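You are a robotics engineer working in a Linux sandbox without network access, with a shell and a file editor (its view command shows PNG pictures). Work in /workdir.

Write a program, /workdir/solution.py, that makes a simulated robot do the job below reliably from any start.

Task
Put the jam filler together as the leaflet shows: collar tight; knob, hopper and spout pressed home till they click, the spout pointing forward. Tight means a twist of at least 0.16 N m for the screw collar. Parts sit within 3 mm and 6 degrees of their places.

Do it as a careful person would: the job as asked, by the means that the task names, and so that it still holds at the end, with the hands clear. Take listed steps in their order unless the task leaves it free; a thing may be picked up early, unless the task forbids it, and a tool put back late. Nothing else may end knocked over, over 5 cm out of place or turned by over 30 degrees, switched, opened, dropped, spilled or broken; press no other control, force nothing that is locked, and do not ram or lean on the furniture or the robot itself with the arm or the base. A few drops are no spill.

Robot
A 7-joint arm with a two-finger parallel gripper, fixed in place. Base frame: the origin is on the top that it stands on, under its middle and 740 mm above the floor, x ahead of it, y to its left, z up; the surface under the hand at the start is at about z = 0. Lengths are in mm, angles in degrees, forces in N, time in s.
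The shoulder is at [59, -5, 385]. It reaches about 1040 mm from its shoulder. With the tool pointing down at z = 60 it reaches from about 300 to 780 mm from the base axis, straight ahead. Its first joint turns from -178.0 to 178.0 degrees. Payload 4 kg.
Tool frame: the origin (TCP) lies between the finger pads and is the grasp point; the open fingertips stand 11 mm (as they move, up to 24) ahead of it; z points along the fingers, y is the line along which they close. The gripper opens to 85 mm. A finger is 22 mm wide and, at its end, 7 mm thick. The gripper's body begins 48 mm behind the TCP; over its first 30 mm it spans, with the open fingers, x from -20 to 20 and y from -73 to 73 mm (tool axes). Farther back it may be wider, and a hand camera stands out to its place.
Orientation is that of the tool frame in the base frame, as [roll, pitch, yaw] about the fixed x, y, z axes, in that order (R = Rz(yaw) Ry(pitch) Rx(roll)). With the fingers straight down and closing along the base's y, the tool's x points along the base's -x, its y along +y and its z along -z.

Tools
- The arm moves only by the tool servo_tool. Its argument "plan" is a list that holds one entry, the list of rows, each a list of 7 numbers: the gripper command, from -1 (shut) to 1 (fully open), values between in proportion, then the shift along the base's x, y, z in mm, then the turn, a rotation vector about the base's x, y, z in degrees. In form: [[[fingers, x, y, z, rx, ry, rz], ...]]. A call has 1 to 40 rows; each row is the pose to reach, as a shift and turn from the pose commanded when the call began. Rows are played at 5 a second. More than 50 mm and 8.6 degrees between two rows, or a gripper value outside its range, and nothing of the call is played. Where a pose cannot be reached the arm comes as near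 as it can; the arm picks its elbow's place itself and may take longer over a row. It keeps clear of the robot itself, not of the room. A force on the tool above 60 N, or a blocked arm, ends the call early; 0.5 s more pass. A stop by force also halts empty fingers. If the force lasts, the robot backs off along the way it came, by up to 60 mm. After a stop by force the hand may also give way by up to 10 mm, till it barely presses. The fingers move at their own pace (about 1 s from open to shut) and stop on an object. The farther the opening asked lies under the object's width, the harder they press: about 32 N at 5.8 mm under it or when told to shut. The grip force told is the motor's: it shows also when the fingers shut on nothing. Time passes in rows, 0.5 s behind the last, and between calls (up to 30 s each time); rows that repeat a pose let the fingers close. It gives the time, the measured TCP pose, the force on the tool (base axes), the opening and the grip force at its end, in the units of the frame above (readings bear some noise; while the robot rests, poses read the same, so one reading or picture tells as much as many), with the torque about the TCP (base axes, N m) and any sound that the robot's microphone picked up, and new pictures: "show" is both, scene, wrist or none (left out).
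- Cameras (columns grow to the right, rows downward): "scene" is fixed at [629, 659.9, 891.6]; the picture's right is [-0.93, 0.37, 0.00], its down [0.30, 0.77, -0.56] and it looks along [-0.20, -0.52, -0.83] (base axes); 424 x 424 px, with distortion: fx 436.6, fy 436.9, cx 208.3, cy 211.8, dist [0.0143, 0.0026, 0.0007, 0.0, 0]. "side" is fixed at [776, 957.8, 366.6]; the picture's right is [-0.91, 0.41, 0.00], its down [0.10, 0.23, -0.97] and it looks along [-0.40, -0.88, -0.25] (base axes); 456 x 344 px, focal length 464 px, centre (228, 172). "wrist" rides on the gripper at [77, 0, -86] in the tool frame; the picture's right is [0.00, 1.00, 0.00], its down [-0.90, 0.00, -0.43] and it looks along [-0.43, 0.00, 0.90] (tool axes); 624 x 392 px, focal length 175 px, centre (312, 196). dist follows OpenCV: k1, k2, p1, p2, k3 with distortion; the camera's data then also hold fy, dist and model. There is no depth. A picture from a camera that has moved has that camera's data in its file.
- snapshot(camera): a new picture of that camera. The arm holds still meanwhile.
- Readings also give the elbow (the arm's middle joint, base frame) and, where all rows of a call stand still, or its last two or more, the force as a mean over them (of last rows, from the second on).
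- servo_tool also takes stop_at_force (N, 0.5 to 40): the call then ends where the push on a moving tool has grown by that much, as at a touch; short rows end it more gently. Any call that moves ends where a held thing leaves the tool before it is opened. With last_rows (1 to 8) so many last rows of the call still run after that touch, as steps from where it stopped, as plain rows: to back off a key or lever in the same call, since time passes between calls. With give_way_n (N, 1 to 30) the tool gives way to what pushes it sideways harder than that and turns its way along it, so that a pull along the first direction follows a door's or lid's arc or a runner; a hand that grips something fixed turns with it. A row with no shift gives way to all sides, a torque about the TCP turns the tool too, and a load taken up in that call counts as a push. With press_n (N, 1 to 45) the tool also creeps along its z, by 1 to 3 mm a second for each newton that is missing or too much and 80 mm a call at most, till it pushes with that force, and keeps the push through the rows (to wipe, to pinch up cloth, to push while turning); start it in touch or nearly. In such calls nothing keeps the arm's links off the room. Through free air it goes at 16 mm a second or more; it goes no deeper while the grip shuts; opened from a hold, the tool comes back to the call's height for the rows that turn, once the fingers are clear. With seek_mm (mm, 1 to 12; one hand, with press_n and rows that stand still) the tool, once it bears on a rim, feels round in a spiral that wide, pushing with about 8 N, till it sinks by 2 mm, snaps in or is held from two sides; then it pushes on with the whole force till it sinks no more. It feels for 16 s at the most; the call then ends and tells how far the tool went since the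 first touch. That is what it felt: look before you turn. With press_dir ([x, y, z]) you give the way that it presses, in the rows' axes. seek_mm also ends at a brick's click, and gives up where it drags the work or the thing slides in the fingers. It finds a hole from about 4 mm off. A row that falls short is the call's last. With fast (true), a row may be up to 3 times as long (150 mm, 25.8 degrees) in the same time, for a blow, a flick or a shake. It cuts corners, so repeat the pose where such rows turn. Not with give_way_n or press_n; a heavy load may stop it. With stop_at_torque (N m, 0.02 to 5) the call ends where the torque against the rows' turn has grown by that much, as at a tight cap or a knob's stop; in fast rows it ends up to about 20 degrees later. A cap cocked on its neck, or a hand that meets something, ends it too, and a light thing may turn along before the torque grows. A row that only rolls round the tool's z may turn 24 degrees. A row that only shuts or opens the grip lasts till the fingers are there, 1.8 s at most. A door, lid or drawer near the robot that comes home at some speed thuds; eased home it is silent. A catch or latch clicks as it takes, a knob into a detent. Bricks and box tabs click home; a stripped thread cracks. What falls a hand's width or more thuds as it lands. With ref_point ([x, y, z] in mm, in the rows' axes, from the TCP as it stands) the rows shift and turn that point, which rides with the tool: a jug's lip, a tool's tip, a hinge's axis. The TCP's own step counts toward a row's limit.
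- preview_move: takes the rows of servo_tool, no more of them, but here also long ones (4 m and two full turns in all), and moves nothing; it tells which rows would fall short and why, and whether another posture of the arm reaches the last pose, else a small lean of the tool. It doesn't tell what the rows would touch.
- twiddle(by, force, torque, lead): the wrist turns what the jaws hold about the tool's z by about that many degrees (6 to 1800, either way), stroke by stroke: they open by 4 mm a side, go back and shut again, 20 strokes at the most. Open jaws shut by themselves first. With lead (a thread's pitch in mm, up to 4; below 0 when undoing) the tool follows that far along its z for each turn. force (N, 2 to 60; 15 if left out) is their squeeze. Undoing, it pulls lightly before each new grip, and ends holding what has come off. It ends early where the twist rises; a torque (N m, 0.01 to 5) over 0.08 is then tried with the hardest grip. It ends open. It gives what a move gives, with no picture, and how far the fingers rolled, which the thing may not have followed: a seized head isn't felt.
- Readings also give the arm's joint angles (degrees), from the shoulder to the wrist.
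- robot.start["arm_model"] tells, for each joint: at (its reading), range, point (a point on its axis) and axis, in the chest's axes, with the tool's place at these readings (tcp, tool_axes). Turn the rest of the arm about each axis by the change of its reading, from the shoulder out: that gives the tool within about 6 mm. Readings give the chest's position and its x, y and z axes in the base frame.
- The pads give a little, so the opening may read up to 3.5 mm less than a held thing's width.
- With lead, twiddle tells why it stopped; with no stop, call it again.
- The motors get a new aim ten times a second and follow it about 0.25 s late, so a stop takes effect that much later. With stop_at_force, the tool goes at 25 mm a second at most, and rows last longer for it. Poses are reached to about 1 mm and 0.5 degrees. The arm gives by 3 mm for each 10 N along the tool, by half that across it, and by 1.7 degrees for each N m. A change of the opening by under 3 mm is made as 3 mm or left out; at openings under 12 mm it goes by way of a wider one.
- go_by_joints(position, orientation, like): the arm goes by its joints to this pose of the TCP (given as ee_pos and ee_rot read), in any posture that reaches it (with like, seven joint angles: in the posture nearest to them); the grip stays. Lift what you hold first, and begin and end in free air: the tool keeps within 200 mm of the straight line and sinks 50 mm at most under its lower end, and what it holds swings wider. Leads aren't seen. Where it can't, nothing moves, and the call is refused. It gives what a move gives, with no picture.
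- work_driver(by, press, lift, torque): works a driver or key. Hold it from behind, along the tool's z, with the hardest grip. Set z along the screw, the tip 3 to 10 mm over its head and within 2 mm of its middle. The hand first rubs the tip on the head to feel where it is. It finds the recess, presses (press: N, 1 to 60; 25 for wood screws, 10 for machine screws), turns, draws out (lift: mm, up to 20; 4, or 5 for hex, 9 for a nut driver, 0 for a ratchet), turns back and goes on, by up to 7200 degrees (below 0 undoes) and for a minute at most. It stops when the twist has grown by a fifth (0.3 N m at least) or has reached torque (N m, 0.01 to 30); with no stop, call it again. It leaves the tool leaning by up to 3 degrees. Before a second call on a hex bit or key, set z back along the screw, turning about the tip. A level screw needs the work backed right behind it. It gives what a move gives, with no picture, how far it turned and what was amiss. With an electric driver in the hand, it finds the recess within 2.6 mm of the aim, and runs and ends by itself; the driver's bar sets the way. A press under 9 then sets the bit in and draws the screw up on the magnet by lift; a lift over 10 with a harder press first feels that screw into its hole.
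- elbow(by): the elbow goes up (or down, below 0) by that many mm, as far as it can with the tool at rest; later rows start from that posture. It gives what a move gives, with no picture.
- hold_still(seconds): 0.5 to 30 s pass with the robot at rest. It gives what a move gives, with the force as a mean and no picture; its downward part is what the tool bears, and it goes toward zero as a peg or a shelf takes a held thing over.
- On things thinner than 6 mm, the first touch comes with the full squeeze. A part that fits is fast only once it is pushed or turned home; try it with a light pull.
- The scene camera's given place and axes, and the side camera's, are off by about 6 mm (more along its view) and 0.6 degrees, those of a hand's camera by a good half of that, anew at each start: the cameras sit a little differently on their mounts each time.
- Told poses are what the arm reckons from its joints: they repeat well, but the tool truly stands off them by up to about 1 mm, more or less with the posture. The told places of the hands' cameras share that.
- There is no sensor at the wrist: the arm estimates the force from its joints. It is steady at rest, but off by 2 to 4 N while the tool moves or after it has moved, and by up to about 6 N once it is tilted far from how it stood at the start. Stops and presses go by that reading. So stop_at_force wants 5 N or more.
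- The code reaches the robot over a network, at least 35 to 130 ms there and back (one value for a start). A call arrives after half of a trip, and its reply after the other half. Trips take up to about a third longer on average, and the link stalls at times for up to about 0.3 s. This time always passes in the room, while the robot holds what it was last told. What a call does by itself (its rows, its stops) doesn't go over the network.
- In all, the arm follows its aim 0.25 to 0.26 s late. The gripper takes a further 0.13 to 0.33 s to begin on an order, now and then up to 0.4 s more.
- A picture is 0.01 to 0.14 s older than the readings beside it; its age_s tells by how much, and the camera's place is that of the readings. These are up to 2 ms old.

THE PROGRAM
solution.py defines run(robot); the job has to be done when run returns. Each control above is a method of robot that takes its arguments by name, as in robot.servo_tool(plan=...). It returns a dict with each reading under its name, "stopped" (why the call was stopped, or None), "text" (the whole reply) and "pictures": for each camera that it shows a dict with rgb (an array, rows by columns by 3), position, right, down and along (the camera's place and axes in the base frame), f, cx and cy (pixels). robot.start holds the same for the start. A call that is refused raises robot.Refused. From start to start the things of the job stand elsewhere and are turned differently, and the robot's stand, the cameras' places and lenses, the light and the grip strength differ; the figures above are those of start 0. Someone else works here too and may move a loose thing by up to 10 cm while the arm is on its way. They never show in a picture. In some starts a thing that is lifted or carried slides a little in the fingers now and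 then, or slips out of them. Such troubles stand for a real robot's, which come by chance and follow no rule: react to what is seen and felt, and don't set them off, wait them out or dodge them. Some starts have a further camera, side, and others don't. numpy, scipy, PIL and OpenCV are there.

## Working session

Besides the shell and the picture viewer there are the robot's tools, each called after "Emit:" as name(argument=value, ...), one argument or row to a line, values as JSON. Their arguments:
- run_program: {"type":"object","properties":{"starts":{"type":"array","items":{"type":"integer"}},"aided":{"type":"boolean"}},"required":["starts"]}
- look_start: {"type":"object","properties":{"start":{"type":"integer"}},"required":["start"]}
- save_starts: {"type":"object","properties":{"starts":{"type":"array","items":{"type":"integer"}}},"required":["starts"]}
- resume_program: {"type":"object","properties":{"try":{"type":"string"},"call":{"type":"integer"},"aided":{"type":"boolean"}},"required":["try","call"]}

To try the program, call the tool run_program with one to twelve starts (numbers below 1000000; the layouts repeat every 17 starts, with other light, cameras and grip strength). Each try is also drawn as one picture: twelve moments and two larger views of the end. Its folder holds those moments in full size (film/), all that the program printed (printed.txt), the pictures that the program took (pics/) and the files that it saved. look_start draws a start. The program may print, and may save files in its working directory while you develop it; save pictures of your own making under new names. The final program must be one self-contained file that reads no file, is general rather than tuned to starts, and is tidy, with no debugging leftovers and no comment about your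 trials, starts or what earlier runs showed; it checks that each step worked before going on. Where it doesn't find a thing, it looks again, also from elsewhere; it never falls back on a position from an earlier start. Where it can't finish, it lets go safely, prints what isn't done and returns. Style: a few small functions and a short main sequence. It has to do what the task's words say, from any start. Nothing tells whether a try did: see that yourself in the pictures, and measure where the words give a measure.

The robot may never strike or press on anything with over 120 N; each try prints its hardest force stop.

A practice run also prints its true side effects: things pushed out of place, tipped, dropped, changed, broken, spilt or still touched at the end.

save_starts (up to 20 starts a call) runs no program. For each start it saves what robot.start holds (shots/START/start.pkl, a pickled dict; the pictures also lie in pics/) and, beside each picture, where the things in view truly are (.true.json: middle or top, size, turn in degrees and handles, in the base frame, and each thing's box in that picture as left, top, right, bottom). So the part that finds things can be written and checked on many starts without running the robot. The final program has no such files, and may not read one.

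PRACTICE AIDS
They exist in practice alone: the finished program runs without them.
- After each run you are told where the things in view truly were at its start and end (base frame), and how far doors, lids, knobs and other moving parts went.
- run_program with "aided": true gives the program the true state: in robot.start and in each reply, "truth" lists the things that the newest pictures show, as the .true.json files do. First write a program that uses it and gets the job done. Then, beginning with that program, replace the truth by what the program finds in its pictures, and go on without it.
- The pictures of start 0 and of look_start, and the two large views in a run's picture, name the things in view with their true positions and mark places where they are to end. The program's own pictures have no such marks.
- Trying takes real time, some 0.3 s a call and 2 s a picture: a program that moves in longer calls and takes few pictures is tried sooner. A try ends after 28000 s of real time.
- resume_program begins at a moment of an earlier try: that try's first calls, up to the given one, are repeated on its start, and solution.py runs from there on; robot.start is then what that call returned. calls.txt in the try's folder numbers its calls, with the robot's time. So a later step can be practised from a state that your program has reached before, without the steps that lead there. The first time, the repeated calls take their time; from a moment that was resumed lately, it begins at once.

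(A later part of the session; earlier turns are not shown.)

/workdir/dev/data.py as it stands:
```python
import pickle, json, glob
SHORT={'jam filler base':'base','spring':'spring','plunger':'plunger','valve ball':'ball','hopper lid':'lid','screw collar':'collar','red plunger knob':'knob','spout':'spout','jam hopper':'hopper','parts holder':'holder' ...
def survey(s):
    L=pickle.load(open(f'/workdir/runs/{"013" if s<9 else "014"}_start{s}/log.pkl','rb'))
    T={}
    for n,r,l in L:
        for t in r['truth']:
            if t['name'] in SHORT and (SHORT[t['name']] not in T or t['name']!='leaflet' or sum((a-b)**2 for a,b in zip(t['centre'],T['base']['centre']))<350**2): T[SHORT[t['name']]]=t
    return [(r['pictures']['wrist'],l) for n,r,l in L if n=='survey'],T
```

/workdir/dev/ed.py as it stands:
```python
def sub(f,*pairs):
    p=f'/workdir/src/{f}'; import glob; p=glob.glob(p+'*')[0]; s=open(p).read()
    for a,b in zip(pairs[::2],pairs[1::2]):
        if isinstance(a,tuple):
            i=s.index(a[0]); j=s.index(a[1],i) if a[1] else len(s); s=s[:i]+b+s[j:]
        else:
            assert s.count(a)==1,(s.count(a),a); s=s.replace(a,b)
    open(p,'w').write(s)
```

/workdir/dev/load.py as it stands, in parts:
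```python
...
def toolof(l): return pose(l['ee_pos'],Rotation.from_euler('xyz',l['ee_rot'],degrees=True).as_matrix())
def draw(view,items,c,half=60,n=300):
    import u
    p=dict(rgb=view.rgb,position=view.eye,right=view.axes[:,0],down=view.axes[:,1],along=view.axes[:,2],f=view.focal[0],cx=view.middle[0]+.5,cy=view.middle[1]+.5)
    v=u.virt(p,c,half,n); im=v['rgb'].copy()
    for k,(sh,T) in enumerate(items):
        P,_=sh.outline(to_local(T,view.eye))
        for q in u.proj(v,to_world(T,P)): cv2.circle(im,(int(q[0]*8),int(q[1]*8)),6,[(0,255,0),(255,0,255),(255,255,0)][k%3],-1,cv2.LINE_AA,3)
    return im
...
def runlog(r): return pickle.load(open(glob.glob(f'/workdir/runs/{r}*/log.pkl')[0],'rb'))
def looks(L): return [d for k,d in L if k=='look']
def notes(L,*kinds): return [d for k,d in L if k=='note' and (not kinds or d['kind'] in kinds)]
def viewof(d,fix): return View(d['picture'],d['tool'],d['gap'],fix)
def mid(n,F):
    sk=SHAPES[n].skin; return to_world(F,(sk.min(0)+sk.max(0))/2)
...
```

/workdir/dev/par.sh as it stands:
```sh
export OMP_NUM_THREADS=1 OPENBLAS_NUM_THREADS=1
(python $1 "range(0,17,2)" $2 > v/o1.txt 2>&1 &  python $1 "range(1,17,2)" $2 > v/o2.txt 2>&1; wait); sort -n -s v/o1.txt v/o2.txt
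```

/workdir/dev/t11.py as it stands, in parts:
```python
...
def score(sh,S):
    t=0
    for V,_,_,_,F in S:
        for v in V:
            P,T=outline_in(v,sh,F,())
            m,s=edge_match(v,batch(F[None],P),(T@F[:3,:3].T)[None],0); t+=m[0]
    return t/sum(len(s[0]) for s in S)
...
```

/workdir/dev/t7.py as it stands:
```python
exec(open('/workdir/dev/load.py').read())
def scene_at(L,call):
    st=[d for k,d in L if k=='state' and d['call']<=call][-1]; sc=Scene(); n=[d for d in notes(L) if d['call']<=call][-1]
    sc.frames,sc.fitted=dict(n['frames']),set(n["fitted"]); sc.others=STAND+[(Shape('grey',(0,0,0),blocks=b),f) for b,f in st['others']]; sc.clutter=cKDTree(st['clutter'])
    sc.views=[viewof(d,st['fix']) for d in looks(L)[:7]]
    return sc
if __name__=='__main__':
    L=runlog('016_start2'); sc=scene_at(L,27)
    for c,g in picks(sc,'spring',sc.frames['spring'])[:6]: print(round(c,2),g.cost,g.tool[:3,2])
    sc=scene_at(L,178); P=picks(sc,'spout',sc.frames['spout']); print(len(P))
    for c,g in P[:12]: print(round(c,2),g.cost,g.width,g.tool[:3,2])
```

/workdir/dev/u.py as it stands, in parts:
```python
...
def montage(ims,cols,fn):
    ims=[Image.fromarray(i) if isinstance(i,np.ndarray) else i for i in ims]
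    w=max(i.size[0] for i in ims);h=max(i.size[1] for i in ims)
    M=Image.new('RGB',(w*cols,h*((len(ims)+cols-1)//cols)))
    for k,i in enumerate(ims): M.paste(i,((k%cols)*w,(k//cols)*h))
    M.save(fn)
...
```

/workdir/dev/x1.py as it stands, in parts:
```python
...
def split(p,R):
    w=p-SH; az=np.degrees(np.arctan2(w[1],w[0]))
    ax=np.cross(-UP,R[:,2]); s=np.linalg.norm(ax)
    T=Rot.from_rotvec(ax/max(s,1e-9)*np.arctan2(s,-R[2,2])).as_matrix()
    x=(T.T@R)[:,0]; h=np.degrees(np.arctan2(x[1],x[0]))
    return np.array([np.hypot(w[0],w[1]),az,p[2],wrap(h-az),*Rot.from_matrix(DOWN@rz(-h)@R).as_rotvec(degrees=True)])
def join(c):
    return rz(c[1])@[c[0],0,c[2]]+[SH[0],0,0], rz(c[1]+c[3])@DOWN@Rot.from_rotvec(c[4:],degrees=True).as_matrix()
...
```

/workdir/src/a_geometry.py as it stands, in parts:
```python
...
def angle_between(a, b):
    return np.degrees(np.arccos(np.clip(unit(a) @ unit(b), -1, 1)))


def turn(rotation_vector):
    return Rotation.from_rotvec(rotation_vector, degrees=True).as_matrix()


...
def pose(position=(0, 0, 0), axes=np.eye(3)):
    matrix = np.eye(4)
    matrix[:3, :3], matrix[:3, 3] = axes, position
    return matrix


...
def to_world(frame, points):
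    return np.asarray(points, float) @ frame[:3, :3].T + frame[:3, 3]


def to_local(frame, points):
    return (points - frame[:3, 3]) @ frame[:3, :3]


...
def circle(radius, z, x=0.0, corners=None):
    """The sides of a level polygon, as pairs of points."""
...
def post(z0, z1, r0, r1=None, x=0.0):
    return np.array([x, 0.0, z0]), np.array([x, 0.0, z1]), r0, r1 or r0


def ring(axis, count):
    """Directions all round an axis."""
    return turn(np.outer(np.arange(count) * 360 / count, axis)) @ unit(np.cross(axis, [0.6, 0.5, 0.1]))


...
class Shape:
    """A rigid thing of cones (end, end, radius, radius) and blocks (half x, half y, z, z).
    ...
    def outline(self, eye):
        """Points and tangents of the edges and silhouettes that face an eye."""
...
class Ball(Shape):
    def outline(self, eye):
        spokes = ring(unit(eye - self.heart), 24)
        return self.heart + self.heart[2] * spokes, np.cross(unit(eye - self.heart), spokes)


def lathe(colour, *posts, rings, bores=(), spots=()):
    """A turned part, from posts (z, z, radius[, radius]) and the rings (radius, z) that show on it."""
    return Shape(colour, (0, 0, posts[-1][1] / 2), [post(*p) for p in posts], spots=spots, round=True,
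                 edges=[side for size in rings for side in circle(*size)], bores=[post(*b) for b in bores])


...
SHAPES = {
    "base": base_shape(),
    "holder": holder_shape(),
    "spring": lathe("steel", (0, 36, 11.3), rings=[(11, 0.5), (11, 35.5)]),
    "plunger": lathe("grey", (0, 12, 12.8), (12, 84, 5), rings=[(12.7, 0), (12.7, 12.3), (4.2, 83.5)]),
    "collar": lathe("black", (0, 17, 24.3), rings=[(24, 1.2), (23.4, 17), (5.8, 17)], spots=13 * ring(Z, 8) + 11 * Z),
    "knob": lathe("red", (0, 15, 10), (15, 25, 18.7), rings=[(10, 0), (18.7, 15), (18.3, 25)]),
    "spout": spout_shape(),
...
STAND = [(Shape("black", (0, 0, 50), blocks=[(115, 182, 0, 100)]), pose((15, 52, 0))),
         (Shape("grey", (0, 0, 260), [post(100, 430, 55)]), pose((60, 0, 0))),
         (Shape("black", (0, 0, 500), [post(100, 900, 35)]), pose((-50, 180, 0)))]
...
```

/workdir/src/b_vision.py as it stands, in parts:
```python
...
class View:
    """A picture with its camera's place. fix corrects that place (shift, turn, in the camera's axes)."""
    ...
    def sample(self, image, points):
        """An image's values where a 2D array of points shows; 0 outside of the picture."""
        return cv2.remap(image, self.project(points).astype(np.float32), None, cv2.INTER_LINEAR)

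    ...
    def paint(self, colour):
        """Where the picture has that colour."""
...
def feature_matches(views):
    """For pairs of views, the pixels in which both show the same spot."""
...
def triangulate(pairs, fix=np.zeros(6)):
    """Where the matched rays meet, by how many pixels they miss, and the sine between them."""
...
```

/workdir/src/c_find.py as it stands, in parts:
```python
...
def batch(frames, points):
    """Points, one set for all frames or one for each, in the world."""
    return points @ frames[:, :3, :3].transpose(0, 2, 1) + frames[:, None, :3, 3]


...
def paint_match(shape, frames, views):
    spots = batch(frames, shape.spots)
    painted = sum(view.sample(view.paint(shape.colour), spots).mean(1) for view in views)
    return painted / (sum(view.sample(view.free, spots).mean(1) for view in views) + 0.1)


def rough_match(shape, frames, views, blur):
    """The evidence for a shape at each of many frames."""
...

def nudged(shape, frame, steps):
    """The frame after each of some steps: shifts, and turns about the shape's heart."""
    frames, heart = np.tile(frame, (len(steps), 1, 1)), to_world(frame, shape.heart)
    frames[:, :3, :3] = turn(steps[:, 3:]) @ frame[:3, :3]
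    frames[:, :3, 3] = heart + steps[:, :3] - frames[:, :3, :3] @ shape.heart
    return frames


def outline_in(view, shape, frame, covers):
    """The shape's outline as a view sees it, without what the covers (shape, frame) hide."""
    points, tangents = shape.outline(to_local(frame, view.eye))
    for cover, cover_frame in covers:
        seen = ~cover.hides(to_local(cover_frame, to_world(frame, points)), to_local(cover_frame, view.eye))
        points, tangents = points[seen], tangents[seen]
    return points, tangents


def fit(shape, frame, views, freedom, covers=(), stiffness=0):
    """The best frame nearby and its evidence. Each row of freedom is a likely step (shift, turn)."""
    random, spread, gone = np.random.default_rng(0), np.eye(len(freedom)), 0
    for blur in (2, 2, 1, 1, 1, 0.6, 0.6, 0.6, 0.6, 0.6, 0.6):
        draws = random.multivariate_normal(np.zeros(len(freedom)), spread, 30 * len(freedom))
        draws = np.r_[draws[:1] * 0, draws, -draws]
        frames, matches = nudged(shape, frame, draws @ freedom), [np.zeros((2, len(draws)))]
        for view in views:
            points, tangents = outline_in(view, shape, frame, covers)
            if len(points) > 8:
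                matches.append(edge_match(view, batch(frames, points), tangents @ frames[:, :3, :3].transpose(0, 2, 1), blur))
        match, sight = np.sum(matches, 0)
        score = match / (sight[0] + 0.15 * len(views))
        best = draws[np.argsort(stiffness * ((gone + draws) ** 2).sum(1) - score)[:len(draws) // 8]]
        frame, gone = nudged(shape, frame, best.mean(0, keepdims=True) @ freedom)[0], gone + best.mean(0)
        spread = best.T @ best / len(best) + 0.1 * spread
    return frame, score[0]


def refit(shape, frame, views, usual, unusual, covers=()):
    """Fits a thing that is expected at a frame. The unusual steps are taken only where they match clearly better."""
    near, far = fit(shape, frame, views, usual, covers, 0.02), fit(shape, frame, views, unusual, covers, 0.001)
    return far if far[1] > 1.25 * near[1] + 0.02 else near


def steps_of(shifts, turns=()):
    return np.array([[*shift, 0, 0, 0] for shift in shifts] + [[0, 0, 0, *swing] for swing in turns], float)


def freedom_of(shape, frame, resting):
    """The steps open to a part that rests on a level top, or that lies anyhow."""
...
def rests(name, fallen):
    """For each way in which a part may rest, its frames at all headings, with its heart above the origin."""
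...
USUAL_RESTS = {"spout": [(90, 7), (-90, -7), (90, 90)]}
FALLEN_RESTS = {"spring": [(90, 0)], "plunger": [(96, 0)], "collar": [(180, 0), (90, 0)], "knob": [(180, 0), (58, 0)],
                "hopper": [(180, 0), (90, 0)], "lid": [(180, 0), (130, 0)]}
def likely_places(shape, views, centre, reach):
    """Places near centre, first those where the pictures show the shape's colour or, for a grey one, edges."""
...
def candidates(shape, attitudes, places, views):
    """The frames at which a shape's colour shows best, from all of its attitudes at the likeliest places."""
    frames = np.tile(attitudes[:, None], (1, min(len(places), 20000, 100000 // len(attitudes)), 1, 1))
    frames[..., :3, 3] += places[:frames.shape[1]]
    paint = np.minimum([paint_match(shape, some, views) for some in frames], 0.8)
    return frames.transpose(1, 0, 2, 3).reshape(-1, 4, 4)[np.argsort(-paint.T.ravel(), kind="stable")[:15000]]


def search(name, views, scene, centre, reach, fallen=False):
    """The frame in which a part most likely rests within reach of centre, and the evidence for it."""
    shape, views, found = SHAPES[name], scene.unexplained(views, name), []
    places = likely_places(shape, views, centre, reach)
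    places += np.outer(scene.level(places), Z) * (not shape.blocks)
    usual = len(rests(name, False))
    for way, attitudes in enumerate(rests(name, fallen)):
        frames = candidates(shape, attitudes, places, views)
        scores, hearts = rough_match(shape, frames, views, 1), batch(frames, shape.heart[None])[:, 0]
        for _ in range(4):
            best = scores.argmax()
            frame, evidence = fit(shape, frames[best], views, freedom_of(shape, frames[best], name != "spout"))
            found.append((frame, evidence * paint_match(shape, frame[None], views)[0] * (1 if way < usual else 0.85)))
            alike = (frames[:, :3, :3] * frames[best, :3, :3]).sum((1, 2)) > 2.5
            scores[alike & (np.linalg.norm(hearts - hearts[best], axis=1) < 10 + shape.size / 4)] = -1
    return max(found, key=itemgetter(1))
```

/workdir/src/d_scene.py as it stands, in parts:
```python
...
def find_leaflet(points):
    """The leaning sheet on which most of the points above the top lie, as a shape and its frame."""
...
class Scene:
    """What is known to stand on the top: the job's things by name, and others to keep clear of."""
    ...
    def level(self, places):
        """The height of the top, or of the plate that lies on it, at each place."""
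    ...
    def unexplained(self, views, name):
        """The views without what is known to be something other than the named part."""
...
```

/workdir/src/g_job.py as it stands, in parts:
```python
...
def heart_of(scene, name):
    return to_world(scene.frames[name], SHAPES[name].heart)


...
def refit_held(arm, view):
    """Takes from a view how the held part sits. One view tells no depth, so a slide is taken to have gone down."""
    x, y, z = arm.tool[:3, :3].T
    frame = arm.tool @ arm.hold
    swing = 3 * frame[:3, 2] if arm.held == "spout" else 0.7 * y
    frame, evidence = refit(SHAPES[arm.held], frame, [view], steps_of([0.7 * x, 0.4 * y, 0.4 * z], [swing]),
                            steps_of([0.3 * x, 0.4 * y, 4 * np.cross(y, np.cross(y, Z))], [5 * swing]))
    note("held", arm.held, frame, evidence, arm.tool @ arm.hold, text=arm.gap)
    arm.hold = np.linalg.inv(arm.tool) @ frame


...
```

View /workdir/v/a.png

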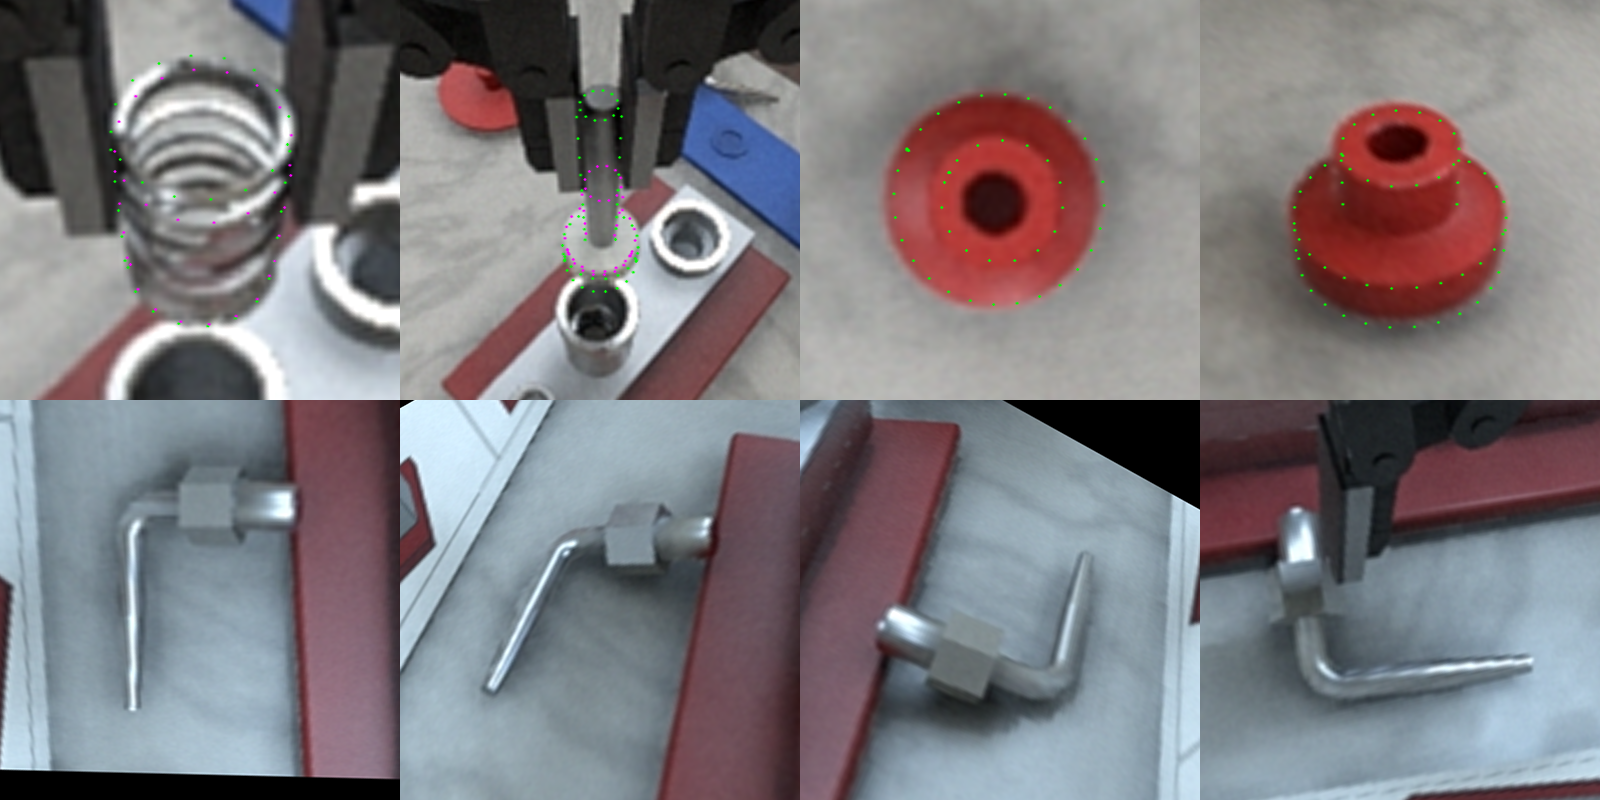

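```bash
cd /workdir && cat > /tmp/e.py <<'E'
exec(open('/workdir/dev/ed.py').read())
sub('a_','''def lathe(colour, *posts, rings, bores=(), spots=()):''','''def lathe(colour, *posts, rings, cores=(), bores=(), spots=()):''',
'''    return Shape(colour, (0, 0, posts[-1][1] / 2), [post(*p) for p in posts], spots=spots, round=True,
                 edges=[side for size in rings for side in circle(*size)], bores=[post(*b) for b in bores])''',
'''    cones, cores, bores = ([post(*size) for size in sizes] for sizes in (posts, cores, bores))
    return Shape(colour, (0, 0, posts[-1][1] / 2), cones, cores=cores, bores=bores, spots=spots, round=True,
                 edges=[side for size in rings for side in circle(*size)])''',
'rings=[(10, 0), (18.7, 15), (18.3, 25)])','rings=[(5, 0), (10, 0), (18.7, 15), (18.3, 25)], cores=[(25, 28, 17, 6)])')
sub('c_',('def nudged(','def outline_in'),'''def nudged(shape, frames, steps):
    """Frames, or one frame, after a step each: a shift, and a turn about the shape's heart."""
    result = np.tile(np.eye(4), (len(steps), 1, 1))
    result[:, :3, :3] = turn(steps[:, 3:]) @ frames[..., :3, :3]
    result[:, :3, 3] = frames[..., :3, 3] + steps[:, :3] + (frames[..., :3, :3] - result[:, :3, :3]) @ shape.heart
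    return result


''',
'    return frame, score[0]\n','    return frame, score[0] - stiffness * gone @ gone\n',
'fit(shape, frame, views, unusual, covers, 0.001)','fit(shape, frame, views, unusual, covers, 0.003)',
'return far if far[1] > 1.25 * near[1] + 0.02 else near','return far if far[1] > 1.2 * near[1] + 0.02 else near',
'"knob": [(180, 0), (58, 0)]','"knob": [(180, 0), (90, 0), (60, 0)]',
('def search(',None),'''def shortlist(shape, frames, views, resting):
    """Narrows many frames down to a few unlike ones, letting each wander to where it matches better."""
    random, swing = np.random.default_rng(0), np.degrees(4 / shape.size)
    spread = np.array([2.5, 2.5, 0, 0, 0, swing] if resting else [2.5, 2.5, 2.5, swing, swing, swing])
    scores = rough_match(shape, frames, views, 2)
    for keep, blur, reach in ((300, 2, 1), (150, 2, 1), (100, 1.5, 0.7), (70, 1.5, 0.7), (50, 1, 0.5), (40, 1, 0.4))[3 * resting:]:
        frames = frames[np.argsort(-scores)[:keep]]
        steps = random.normal(size=(len(frames), 3000 // keep // (1 + 2 * resting), 6)) * spread * reach
        steps[:, 0] = 0
        frames = nudged(shape, np.repeat(frames, steps.shape[1], 0), steps.reshape(-1, 6))
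        scores = rough_match(shape, frames, views, blur).reshape(steps.shape[:2])
        frames, scores = frames[np.arange(len(scores)) * steps.shape[1] + scores.argmax(1)], scores.max(1)
    skins, chosen = batch(frames, np.array([end for cone in shape.cones for end in cone[:2]] or shape.spots)), []
    for index in np.argsort(-scores):
        if all(np.linalg.norm(skins[index] - skins[other], axis=1).max() > 8 for other in chosen):
            chosen.append(index)
    return frames[chosen[:3]]


def search(name, views, scene, centre, reach, fallen=False):
    """The frame in which a part most likely rests within reach of centre, and the evidence for it."""
    shape, views, found = SHAPES[name], scene.unexplained(views, name), []
    places = likely_places(shape, views, centre, reach)
    places += np.outer(scene.level(places), Z) * (not shape.blocks)
    for way, attitudes in enumerate(rests(name, fallen)):
        resting, trust = name != "spout", 1 if way < len(USUAL_RESTS.get(name, [0])) else 0.85
        for start in shortlist(shape, candidates(shape, attitudes, places, views), views, resting):
            frame, evidence = fit(shape, start, views, freedom_of(shape, start, resting) / 2)
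            found.append((frame, trust * evidence * paint_match(shape, frame[None], views)[0]))
    return max(found, key=itemgetter(1))
''')
sub('g_','''    swing = 3 * frame[:3, 2] if arm.held == "spout" else 0.7 * y
    frame, evidence = refit(SHAPES[arm.held], frame, [view], steps_of([0.7 * x, 0.4 * y, 0.4 * z], [swing]),
                            steps_of([0.3 * x, 0.4 * y, 4 * np.cross(y, np.cross(y, Z))], [5 * swing]))''',
'''    swing, wide = (3 * frame[:3, 2], 16 * frame[:3, 2]) if arm.held == "spout" else (0.5 * y, 1.5 * y)
    frame, evidence = refit(SHAPES[arm.held], frame, [view], steps_of([0.7 * x, 0.4 * y, 0.4 * z], [swing]),
                            steps_of([0.5 * x, 0.4 * y, 4 * np.cross(y, np.cross(y, Z))], [wide]))''')
E
python /tmp/e.py; cat > dev/t13.py <<'E'
# replay all close / survey searches of logged runs: python dev/t13.py runs names [kinds]
exec(open('/workdir/dev/t7.py').read().split("if __name__")[0])
kinds=sys.argv[3].split(',') if len(sys.argv)>3 else ['close']
for r in sys.argv[1].split(','):
  for f in sorted(glob.glob(f'/workdir/runs/{r}*/log.pkl')):
    L=pickle.load(open(f,'rb')); D=looks(L); st=[d for k,d in L if k=='state'][0]
    for n in notes(L,*kinds):
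        name=n['name']
        if sys.argv[2]!='all' and name not in sys.argv[2].split(','): continue
        sc=Scene(); sc.frames=dict(n['frames']); sc.others=STAND+[(Shape('grey',(0,0,0),blocks=b),F) for b,F in st['others']]
        k=[i for i,d in enumerate(D) if d['call']==n['call']][0]; cnt=7 if n['kind']=='survey' else 3 if name=='spout' else 2
        V=[viewof(d,n['fix']) for d in D[k-cnt+1:k+1]]; t=time.time(); T=n['truth'].get(name)
        if n['kind']=='survey': F,e=search(name,V,sc,np.mean([v.eye for v in V],0),430,n['call']>30)
        else: F,e=search(name,V,sc,heart_of(sc,name),60 if name=='spout' else 20,True)
        if T: print(f.split('/')[-2],n['call'],n['kind'],name,'%.2f (was %.2f)'%(e,n['value']),(mid(name,F)-T['centre']).round(1),'tilt %.0f/%.0f'%(angle_between(F[:3,2],Z),T['tilt']),'%.1fs'%(time.time()-t),flush=True)
E
export OMP_NUM_THREADS=1; (python dev/t13.py 016,018,020 spout > v/o1.txt & python dev/t13.py 020_start0,020_start3 all survey > v/o2.txt; wait); cat v/o1.txt v/o2.txt
```

```text
016_start10 165 close spout 0.22 (was 0.21) [-1.5  0.8  0. ] tilt 88/90 4.7s
016_start10 173 close spout 0.22 (was 0.22) [-1.6  0.9 -0.1] tilt 88/90 4.7s
016_start2 178 close spout 0.17 (was 0.17) [ 2.  -0.3  0.2] tilt 88/90 4.6s
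016_start2 186 close spout 0.15 (was 0.15) [ -8.   11.6 -20.4] tilt 86/90 4.0s
018_start2 178 close spout 0.16 (was 0.16) [ 1.6 -0.4  0. ] tilt 89/90 3.6s
018_start2 279 close spout 0.20 (was 0.20) [ 0.3  1.7 -4. ] tilt 89/90 3.6s
020_start1 176 close spout 0.21 (was 0.21) [-2.   0.6 -0.1] tilt 89/90 3.7s
020_start3 184 close spout 0.15 (was 0.14) [ -1.4   0.5 -11.6] tilt 92/108 3.6s
020_start3 192 close spout 0.16 (was 0.14) [ -1.6   0.1 -12.9] tilt 104/108 4.1s
020_start3 200 close spout 0.14 (was 0.12) [ -1.2   1.7 -10.4] tilt 104/108 3.6s
020_start3 220 close spout 0.21 (was 0.21) [-0.9 -0.7 -2. ] tilt 90/90 3.9s
020_start4 176 close spout 0.17 (was 0.17) [0.4 2.5 0. ] tilt 91/90 4.0s
020_start0 15 survey base 0.34 (was 0.34) [ 1.   1.1 -0.5] tilt 0/0 6.6s
020_start0 15 survey holder 0.34 (was 0.34) [ 1.2  0.4 -8. ] tilt 0/0 3.9s
020_start0 15 survey hopper 0.44 (was 0.44) [1.8 1.6 0. ] tilt 0/0 3.5s
020_start0 15 survey lid 0.38 (was 0.38) [1.9 1.8 0. ] tilt 0/0 3.1s
020_start0 15 survey collar 0.43 (was 0.43) [ 1.4  1.3 -0.5] tilt 0/0 2.5s
020_start0 15 survey knob 0.46 (was 0.46) [1.7 1.7 0. ] tilt 0/0 2.4s
020_start0 15 survey ball 0.40 (was 0.40) [2.  0.8 0. ] tilt 0/0 2.1s
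020_start0 15 survey plunger 0.29 (was 0.29) [1.  1.1 0. ] tilt 0/0 2.7s
020_start0 15 survey spout 0.18 (was 0.18) [1.9 2.6 0.5] tilt 76/81 11.4s
020_start0 15 survey spring 0.09 (was 0.09) [ 0.7 -0.9  0. ] tilt 0/0 2.2s
020_start0 202 survey knob 0.36 (was 0.36) [2.5 0.7 0. ] tilt 180/180 6.1s
020_start3 15 survey base 0.29 (was 0.29) [-1.   0.9 -0.5] tilt 0/0 5.2s
020_start3 15 survey holder 0.25 (was 0.25) [-3.1 -0.8 -8. ] tilt 0/0 3.4s
020_start3 15 survey hopper 0.44 (was 0.44) [-2.5  0.3  0. ] tilt 0/0 3.0s
020_start3 15 survey lid 0.39 (was 0.39) [-1.5 -0.6  0. ] tilt 0/0 2.7s
020_start3 15 survey collar 0.42 (was 0.42) [ 0.9 -0.4 -0.5] tilt 0/0 2.3s
020_start3 15 survey knob 0.44 (was 0.44) [ 0.  -1.2  0. ] tilt 0/0 2.3s
020_start3 15 survey ball 0.37 (was 0.38) [-3.4  0.1  0. ] tilt 0/0 2.3s
020_start3 15 survey plunger 0.29 (was 0.27) [0.3 0.8 0. ] tilt 0/0 2.8s
020_start3 15 survey spout 0.11 (was 0.12) [ -4.6 -45.9  -8.7] tilt 98/109 10.7s
020_start3 15 survey spring 0.09 (was 0.09) [ 0.6 -1.4  0. ] tilt 0/0 2.1s
```

```bash
cd /workdir && cat > /tmp/a.py <<'E'
exec(open('/workdir/dev/t7.py').read().split("if __name__")[0])
ims=[]; sh=SHAPES['spout']
for r,call in (('020_start3',184),('016_start2',186)):
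    L=runlog(r); D=looks(L); n=[n for n in notes(L,'close') if n['call']==call][0]; sc=scene_at(L,call)
    k=[i for i,d in enumerate(D) if d['call']==call][0]; V=[viewof(d,n['fix']) for d in D[k-2:k+1]]; T=n['truth']['spout']
    F,e=search('spout',V,sc,heart_of(sc,'spout'),60,True)
    if call==184:
        best=[]
        for yaw in (-91,89):
          for s in (1,-1):
            A=turn(yaw*Z)@turn(s*108*Y); G=pose(T['centre']-A@((sh.skin.min(0)+sh.skin.max(0))/2),A)
            best.append(fit(sh,G,V,freedom_of(sh,G,False)))
        G,g=max(best,key=itemgetter(1))
    else: G=n['frame']
    U=sc.unexplained(V,'spout')
    for H in (F,G):
        print(r,(mid('spout',H)-T['centre']).round(1),angle_between(H[:3,2],Z).round(),fit(sh,H,U,freedom_of(sh,H,False)/50)[1],paint_match(sh,H[None],U),rough_match(sh,H[None],U,1),[len(sh.outline(to_local(H,v.eye))[0]) for v in V])
    ims+=[draw(v,[(sh,G),(sh,F)],np.array(T['centre']),55,520) for v in V]
montage(ims,3,'v/a.png')
E
python /tmp/a.py
```

```text
020_start3 [ -1.4   0.5 -11.6] 92.0 0.22074226637101868 [0.68] [0.15] [95, 82, 85]
020_start3 [-1.   0.6 -1.2] 105.0 0.2883286020278694 [0.55] [0.13] [96, 90, 78]
016_start2 [ -8.   11.6 -20.4] 86.0 0.23086622881030242 [0.65] [0.12] [73, 63, 65]
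016_start2 [ 2.2 -0.3  0.9] 89.0 0.244428611801048 [0.6] [0.13] [95, 87, 85]
```

View /workdir/v/a.png

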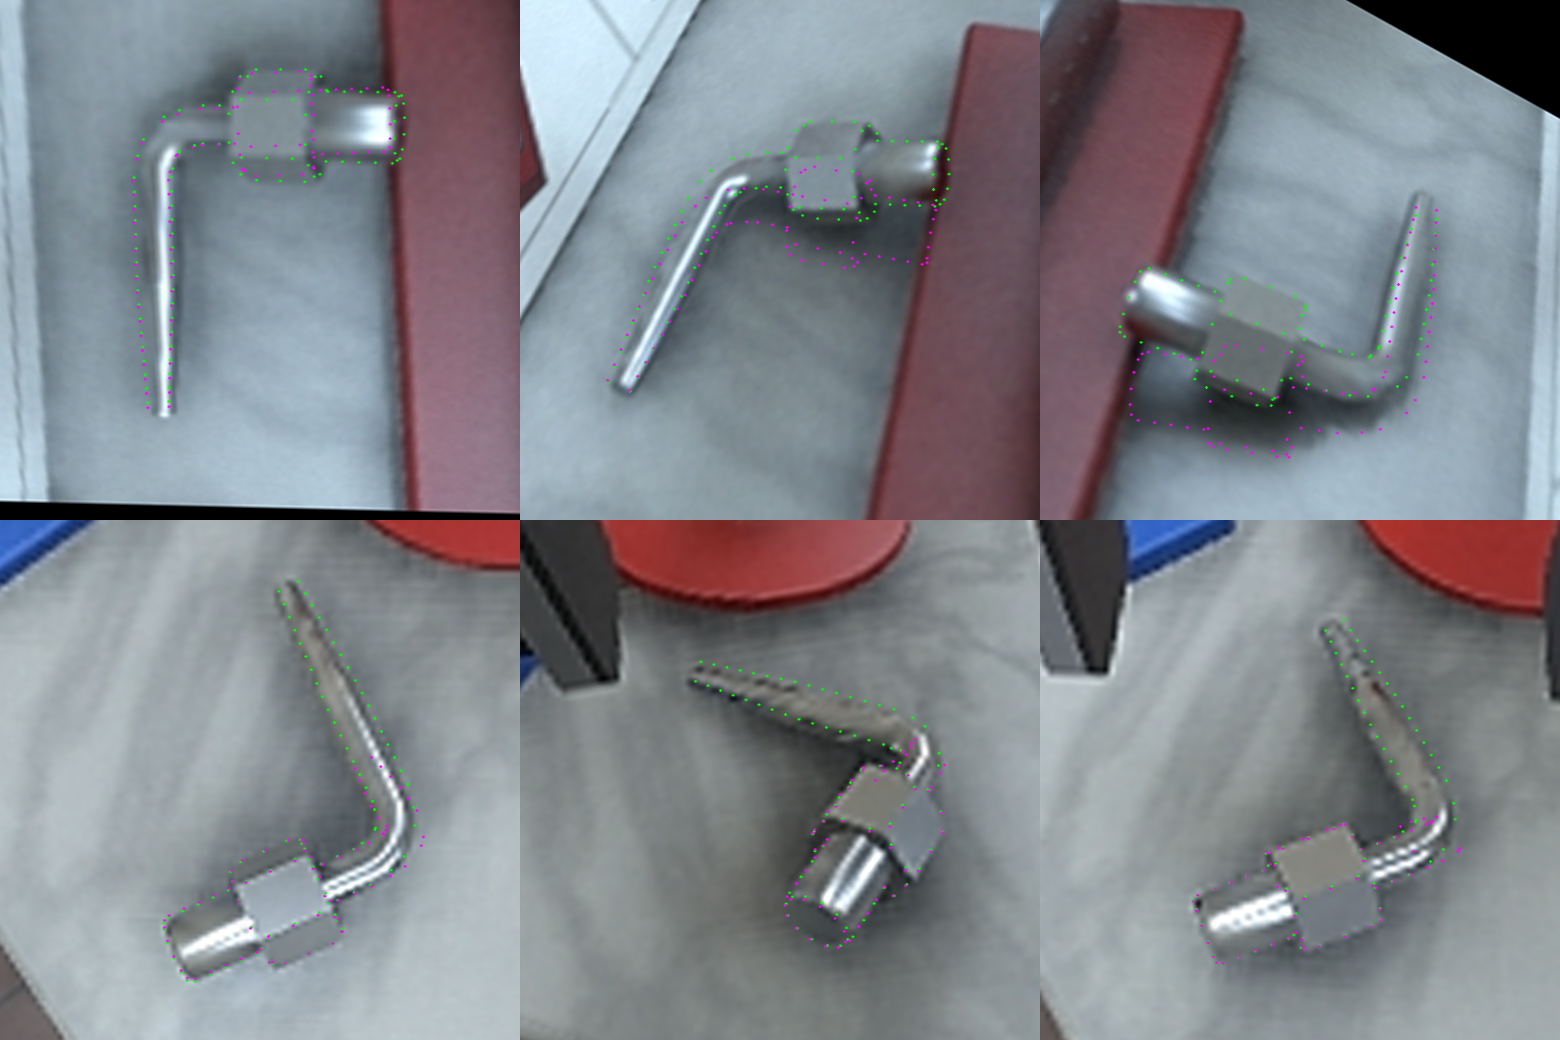

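```bash
cd /workdir && cat > /tmp/e.py <<'E'
exec(open('/workdir/dev/ed.py').read())
sub('c_',('def shortlist(',None),'''def grounded(shape, frames, scene):
    """The frames, raised or lowered till a slender shape touches what it lies on. What hangs far down doesn't count."""
    ends, radii = zip(*[end for a, b, r0, r1 in shape.cones + shape.cores for end in ((a, r0), (b, r1))])
    ends = batch(frames, np.array(ends))
    heights = ends[..., 2] - radii - scene.level(ends.reshape(-1, 3)).reshape(len(frames), -1)
    frames[:, 2, 3] -= np.where(ends[..., 2] < -10, np.inf, heights).min(1)
    return frames


def shortlist(shape, frames, views, scene, level):
    """Narrows many frames down to a few unlike ones, letting each wander, level or leaning, to where it matches better."""
    random, swing = np.random.default_rng(0), np.degrees(4 / shape.size)
    spread = np.array([2.5, 2.5, 0, 0, 0, swing] if level else [2.5, 2.5, 0, 1.5 * swing, 1.5 * swing, swing])
    scores = rough_match(shape, frames, views, 2)
    for keep, blur, reach in ((300, 2, 1), (150, 1.5, 1), (100, 1, 0.7), (70, 1, 0.7), (50, 1, 0.5), (40, 0.6, 0.4))[3 * level:]:
        frames = frames[np.argsort(-scores)[:keep]]
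        steps = random.normal(size=(len(frames), (1000 if level else 3000) // keep, 6)) * spread * reach
        steps[:, 0] = 0
        frames = nudged(shape, np.repeat(frames, steps.shape[1], 0), steps.reshape(-1, 6))
        frames = frames if level else grounded(shape, frames, scene)
        scores = rough_match(shape, frames, views, blur).reshape(steps.shape[:2])
        frames, scores = frames[np.arange(len(scores)) * steps.shape[1] + scores.argmax(1)], scores.max(1)
    marks, chosen = batch(frames, np.array([end for cone in shape.cones for end in cone[:2]] or shape.spots)), []
    for index in np.argsort(-scores):
        if all(np.linalg.norm(marks[index] - marks[other], axis=1).max() > 7 for other in chosen):
            chosen.append(index)
    return frames[chosen[:3 if level else 4]]


def over_the_edge(shape, frame, views):
    """How far the pictures agree that there is no top where a thing reaches under its level."""
    skin = to_world(frame, shape.skin)
    around = skin[skin[:, 2] < -6, None] + 14 * ring(Z, 6)
    if not len(around):
        return 1
    pale, sight = (sum(view.sample(image(view), around).mean() for view in views) for image in (lambda v: v.paint("pale"), lambda v: v.free))
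    return min(1, 1.5 * (1 - pale / (sight + 0.1)))


def search(name, views, scene, centre, reach, fallen=False):
    """The frame in which a part most likely rests within reach of centre, and the evidence for it."""
    shape, views, found = SHAPES[name], scene.unexplained(views, name), []
    places = likely_places(shape, views, centre, reach)
    places += np.outer(scene.level(places), Z) * (not shape.blocks)
    for way, attitudes in enumerate(rests(name, fallen)):
        level, trust = name != "spout", 1 if way < len(USUAL_RESTS.get(name, [0])) else 0.85
        for start in shortlist(shape, candidates(shape, attitudes, places, views), views, scene, level):
            frame, evidence = fit(shape, start, views, freedom_of(shape, start, level) / 2)
            found.append((frame, trust * evidence * paint_match(shape, frame[None], views)[0] * over_the_edge(shape, frame, views)))
    return max(found, key=itemgetter(1))
''')
E
python /tmp/e.py; cat > dev/t1.py <<'E'
exec(open('/workdir/dev/load.py').read())
import data
FIX=pickle.load(open('/workdir/dev/fix.pkl','rb'))
for s in eval(sys.argv[1]):
    S,T=data.survey(s); V=[View(p,toolof(l),l['finger_gap'],FIX[s]) for p,l in S]
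    c=np.mean([l['ee_pos'] for p,l in S],0); out=[]
    sc=Scene()
    P,miss,sine=triangulate(feature_matches(V)); lf=find_leaflet(P[(abs(miss)<1)&(sine>.12)]); sc.others=STAND+lf
    cache=f'/workdir/dev/fr{s}.pkl'
    names=['base','holder','hopper','lid','collar','knob','ball','plunger','spout','spring']
    if len(sys.argv)>2:
        sc.frames=pickle.load(open(cache,'rb')); names=sys.argv[2].split(',')
        for n in names: sc.frames.pop(n,None)
    for n in names:
        F,e=search(n,V,sc,c,420); sc.frames[n]=F; d=np.linalg.norm(mid(n,F)-T[n]['centre'])
        if n in('spout','spring','plunger') or d>10: out.append(f"{n[:4]} {d:.1f} {e:.2f}"+(f" tilt {angle_between(F[:3,2],Z):.0f}/{T[n]['tilt']}" if n=='spout' else ''))
    if len(sys.argv)==2: pickle.dump(sc.frames,open(cache,'wb'))
    print(s,' | '.join(out),flush=True)
E
export OMP_NUM_THREADS=1; (python dev/t13.py 016,018 spout > v/o1.txt & python dev/t13.py 020 spout > v/o2.txt; wait); cat v/o1.txt v/o2.txt; sh dev/par.sh dev/t1.py
```

```text
016_start10 165 close spout 0.22 (was 0.21) [-1.5  0.8  0. ] tilt 88/90 4.4s
016_start10 173 close spout 0.22 (was 0.22) [-1.6  0.9 -0.1] tilt 88/90 3.7s
016_start2 178 close spout 0.17 (was 0.17) [ 2.  -0.3  0.1] tilt 88/90 3.9s
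016_start2 186 close spout 0.15 (was 0.15) [ 2.3 -0.2  1. ] tilt 88/90 3.9s
018_start2 178 close spout 0.16 (was 0.16) [ 1.6 -0.4  0. ] tilt 89/90 3.8s
018_start2 279 close spout 0.19 (was 0.20) [1.7 0.6 0.1] tilt 87/90 4.5s
020_start1 176 close spout 0.21 (was 0.21) [-2.   0.6 -0.1] tilt 89/90 4.6s
020_start3 184 close spout 0.16 (was 0.14) [-1.   0.6 -1.2] tilt 105/108 4.0s
020_start3 192 close spout 0.16 (was 0.14) [-0.9  0.5 -1.1] tilt 105/108 4.1s
020_start3 200 close spout 0.15 (was 0.12) [-1.   0.6 -0.5] tilt 106/108 4.1s
020_start3 220 close spout 0.21 (was 0.21) [-0.9 -0.7 -2. ] tilt 90/90 3.9s
020_start4 176 close spout 0.17 (was 0.17) [ 0.3  2.1 -0.8] tilt 90/90 4.6s
0 plun 2.4 0.28 | spou 2.8 0.18 tilt 76/81 | spri 2.6 0.11
1 plun 2.1 0.30 | spou 3.4 0.22 tilt 76/90 | spri 1.5 0.11
2 plun 0.3 0.31 | spou 0.9 0.19 tilt 88/90 | spri 2.3 0.15
3 plun 1.9 0.30 | spou 3.3 0.12 tilt 105/109 | spri 1.7 0.13
4 plun 1.6 0.29 | spou 3.6 0.16 tilt 86/90 | spri 1.7 0.10
5 plun 1.0 0.29 | spou 46.5 0.21 tilt 84/90 | spri 2.0 0.18
6 plun 1.1 0.29 | spou 2.8 0.19 tilt 85/90 | spri 1.5 0.11
7 plun 2.4 0.26 | spou 2.3 0.18 tilt 87/90 | spri 2.5 0.18
8 plun 1.4 0.26 | spou 2.8 0.11 tilt 117/90 | spri 1.0 0.11
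9 plun 2.1 0.27 | spou 3.1 0.16 tilt 91/96 | spri 1.6 0.15
10 plun 1.0 0.32 | spou 2.8 0.15 tilt 82/90 | spri 1.6 0.11
11 plun 1.0 0.27 | spou 2.7 0.18 tilt 84/90 | spri 0.7 0.13
12 plun 1.8 0.31 | spou 5.7 0.19 tilt 72/81 | spri 2.0 0.15
13 plun 1.3 0.25 | spou 37.9 0.09 tilt 102/90 | spri 1.5 0.13
14 plun 1.6 0.28 | spou 5.6 0.10 tilt 97/105 | spri 2.4 0.13
15 plun 3.4 0.30 | spou 2.8 0.17 tilt 102/98 | spri 2.6 0.10
16 plun 2.1 0.26 | spou 1.3 0.13 tilt 84/90 | spri 4.1 0.12
```

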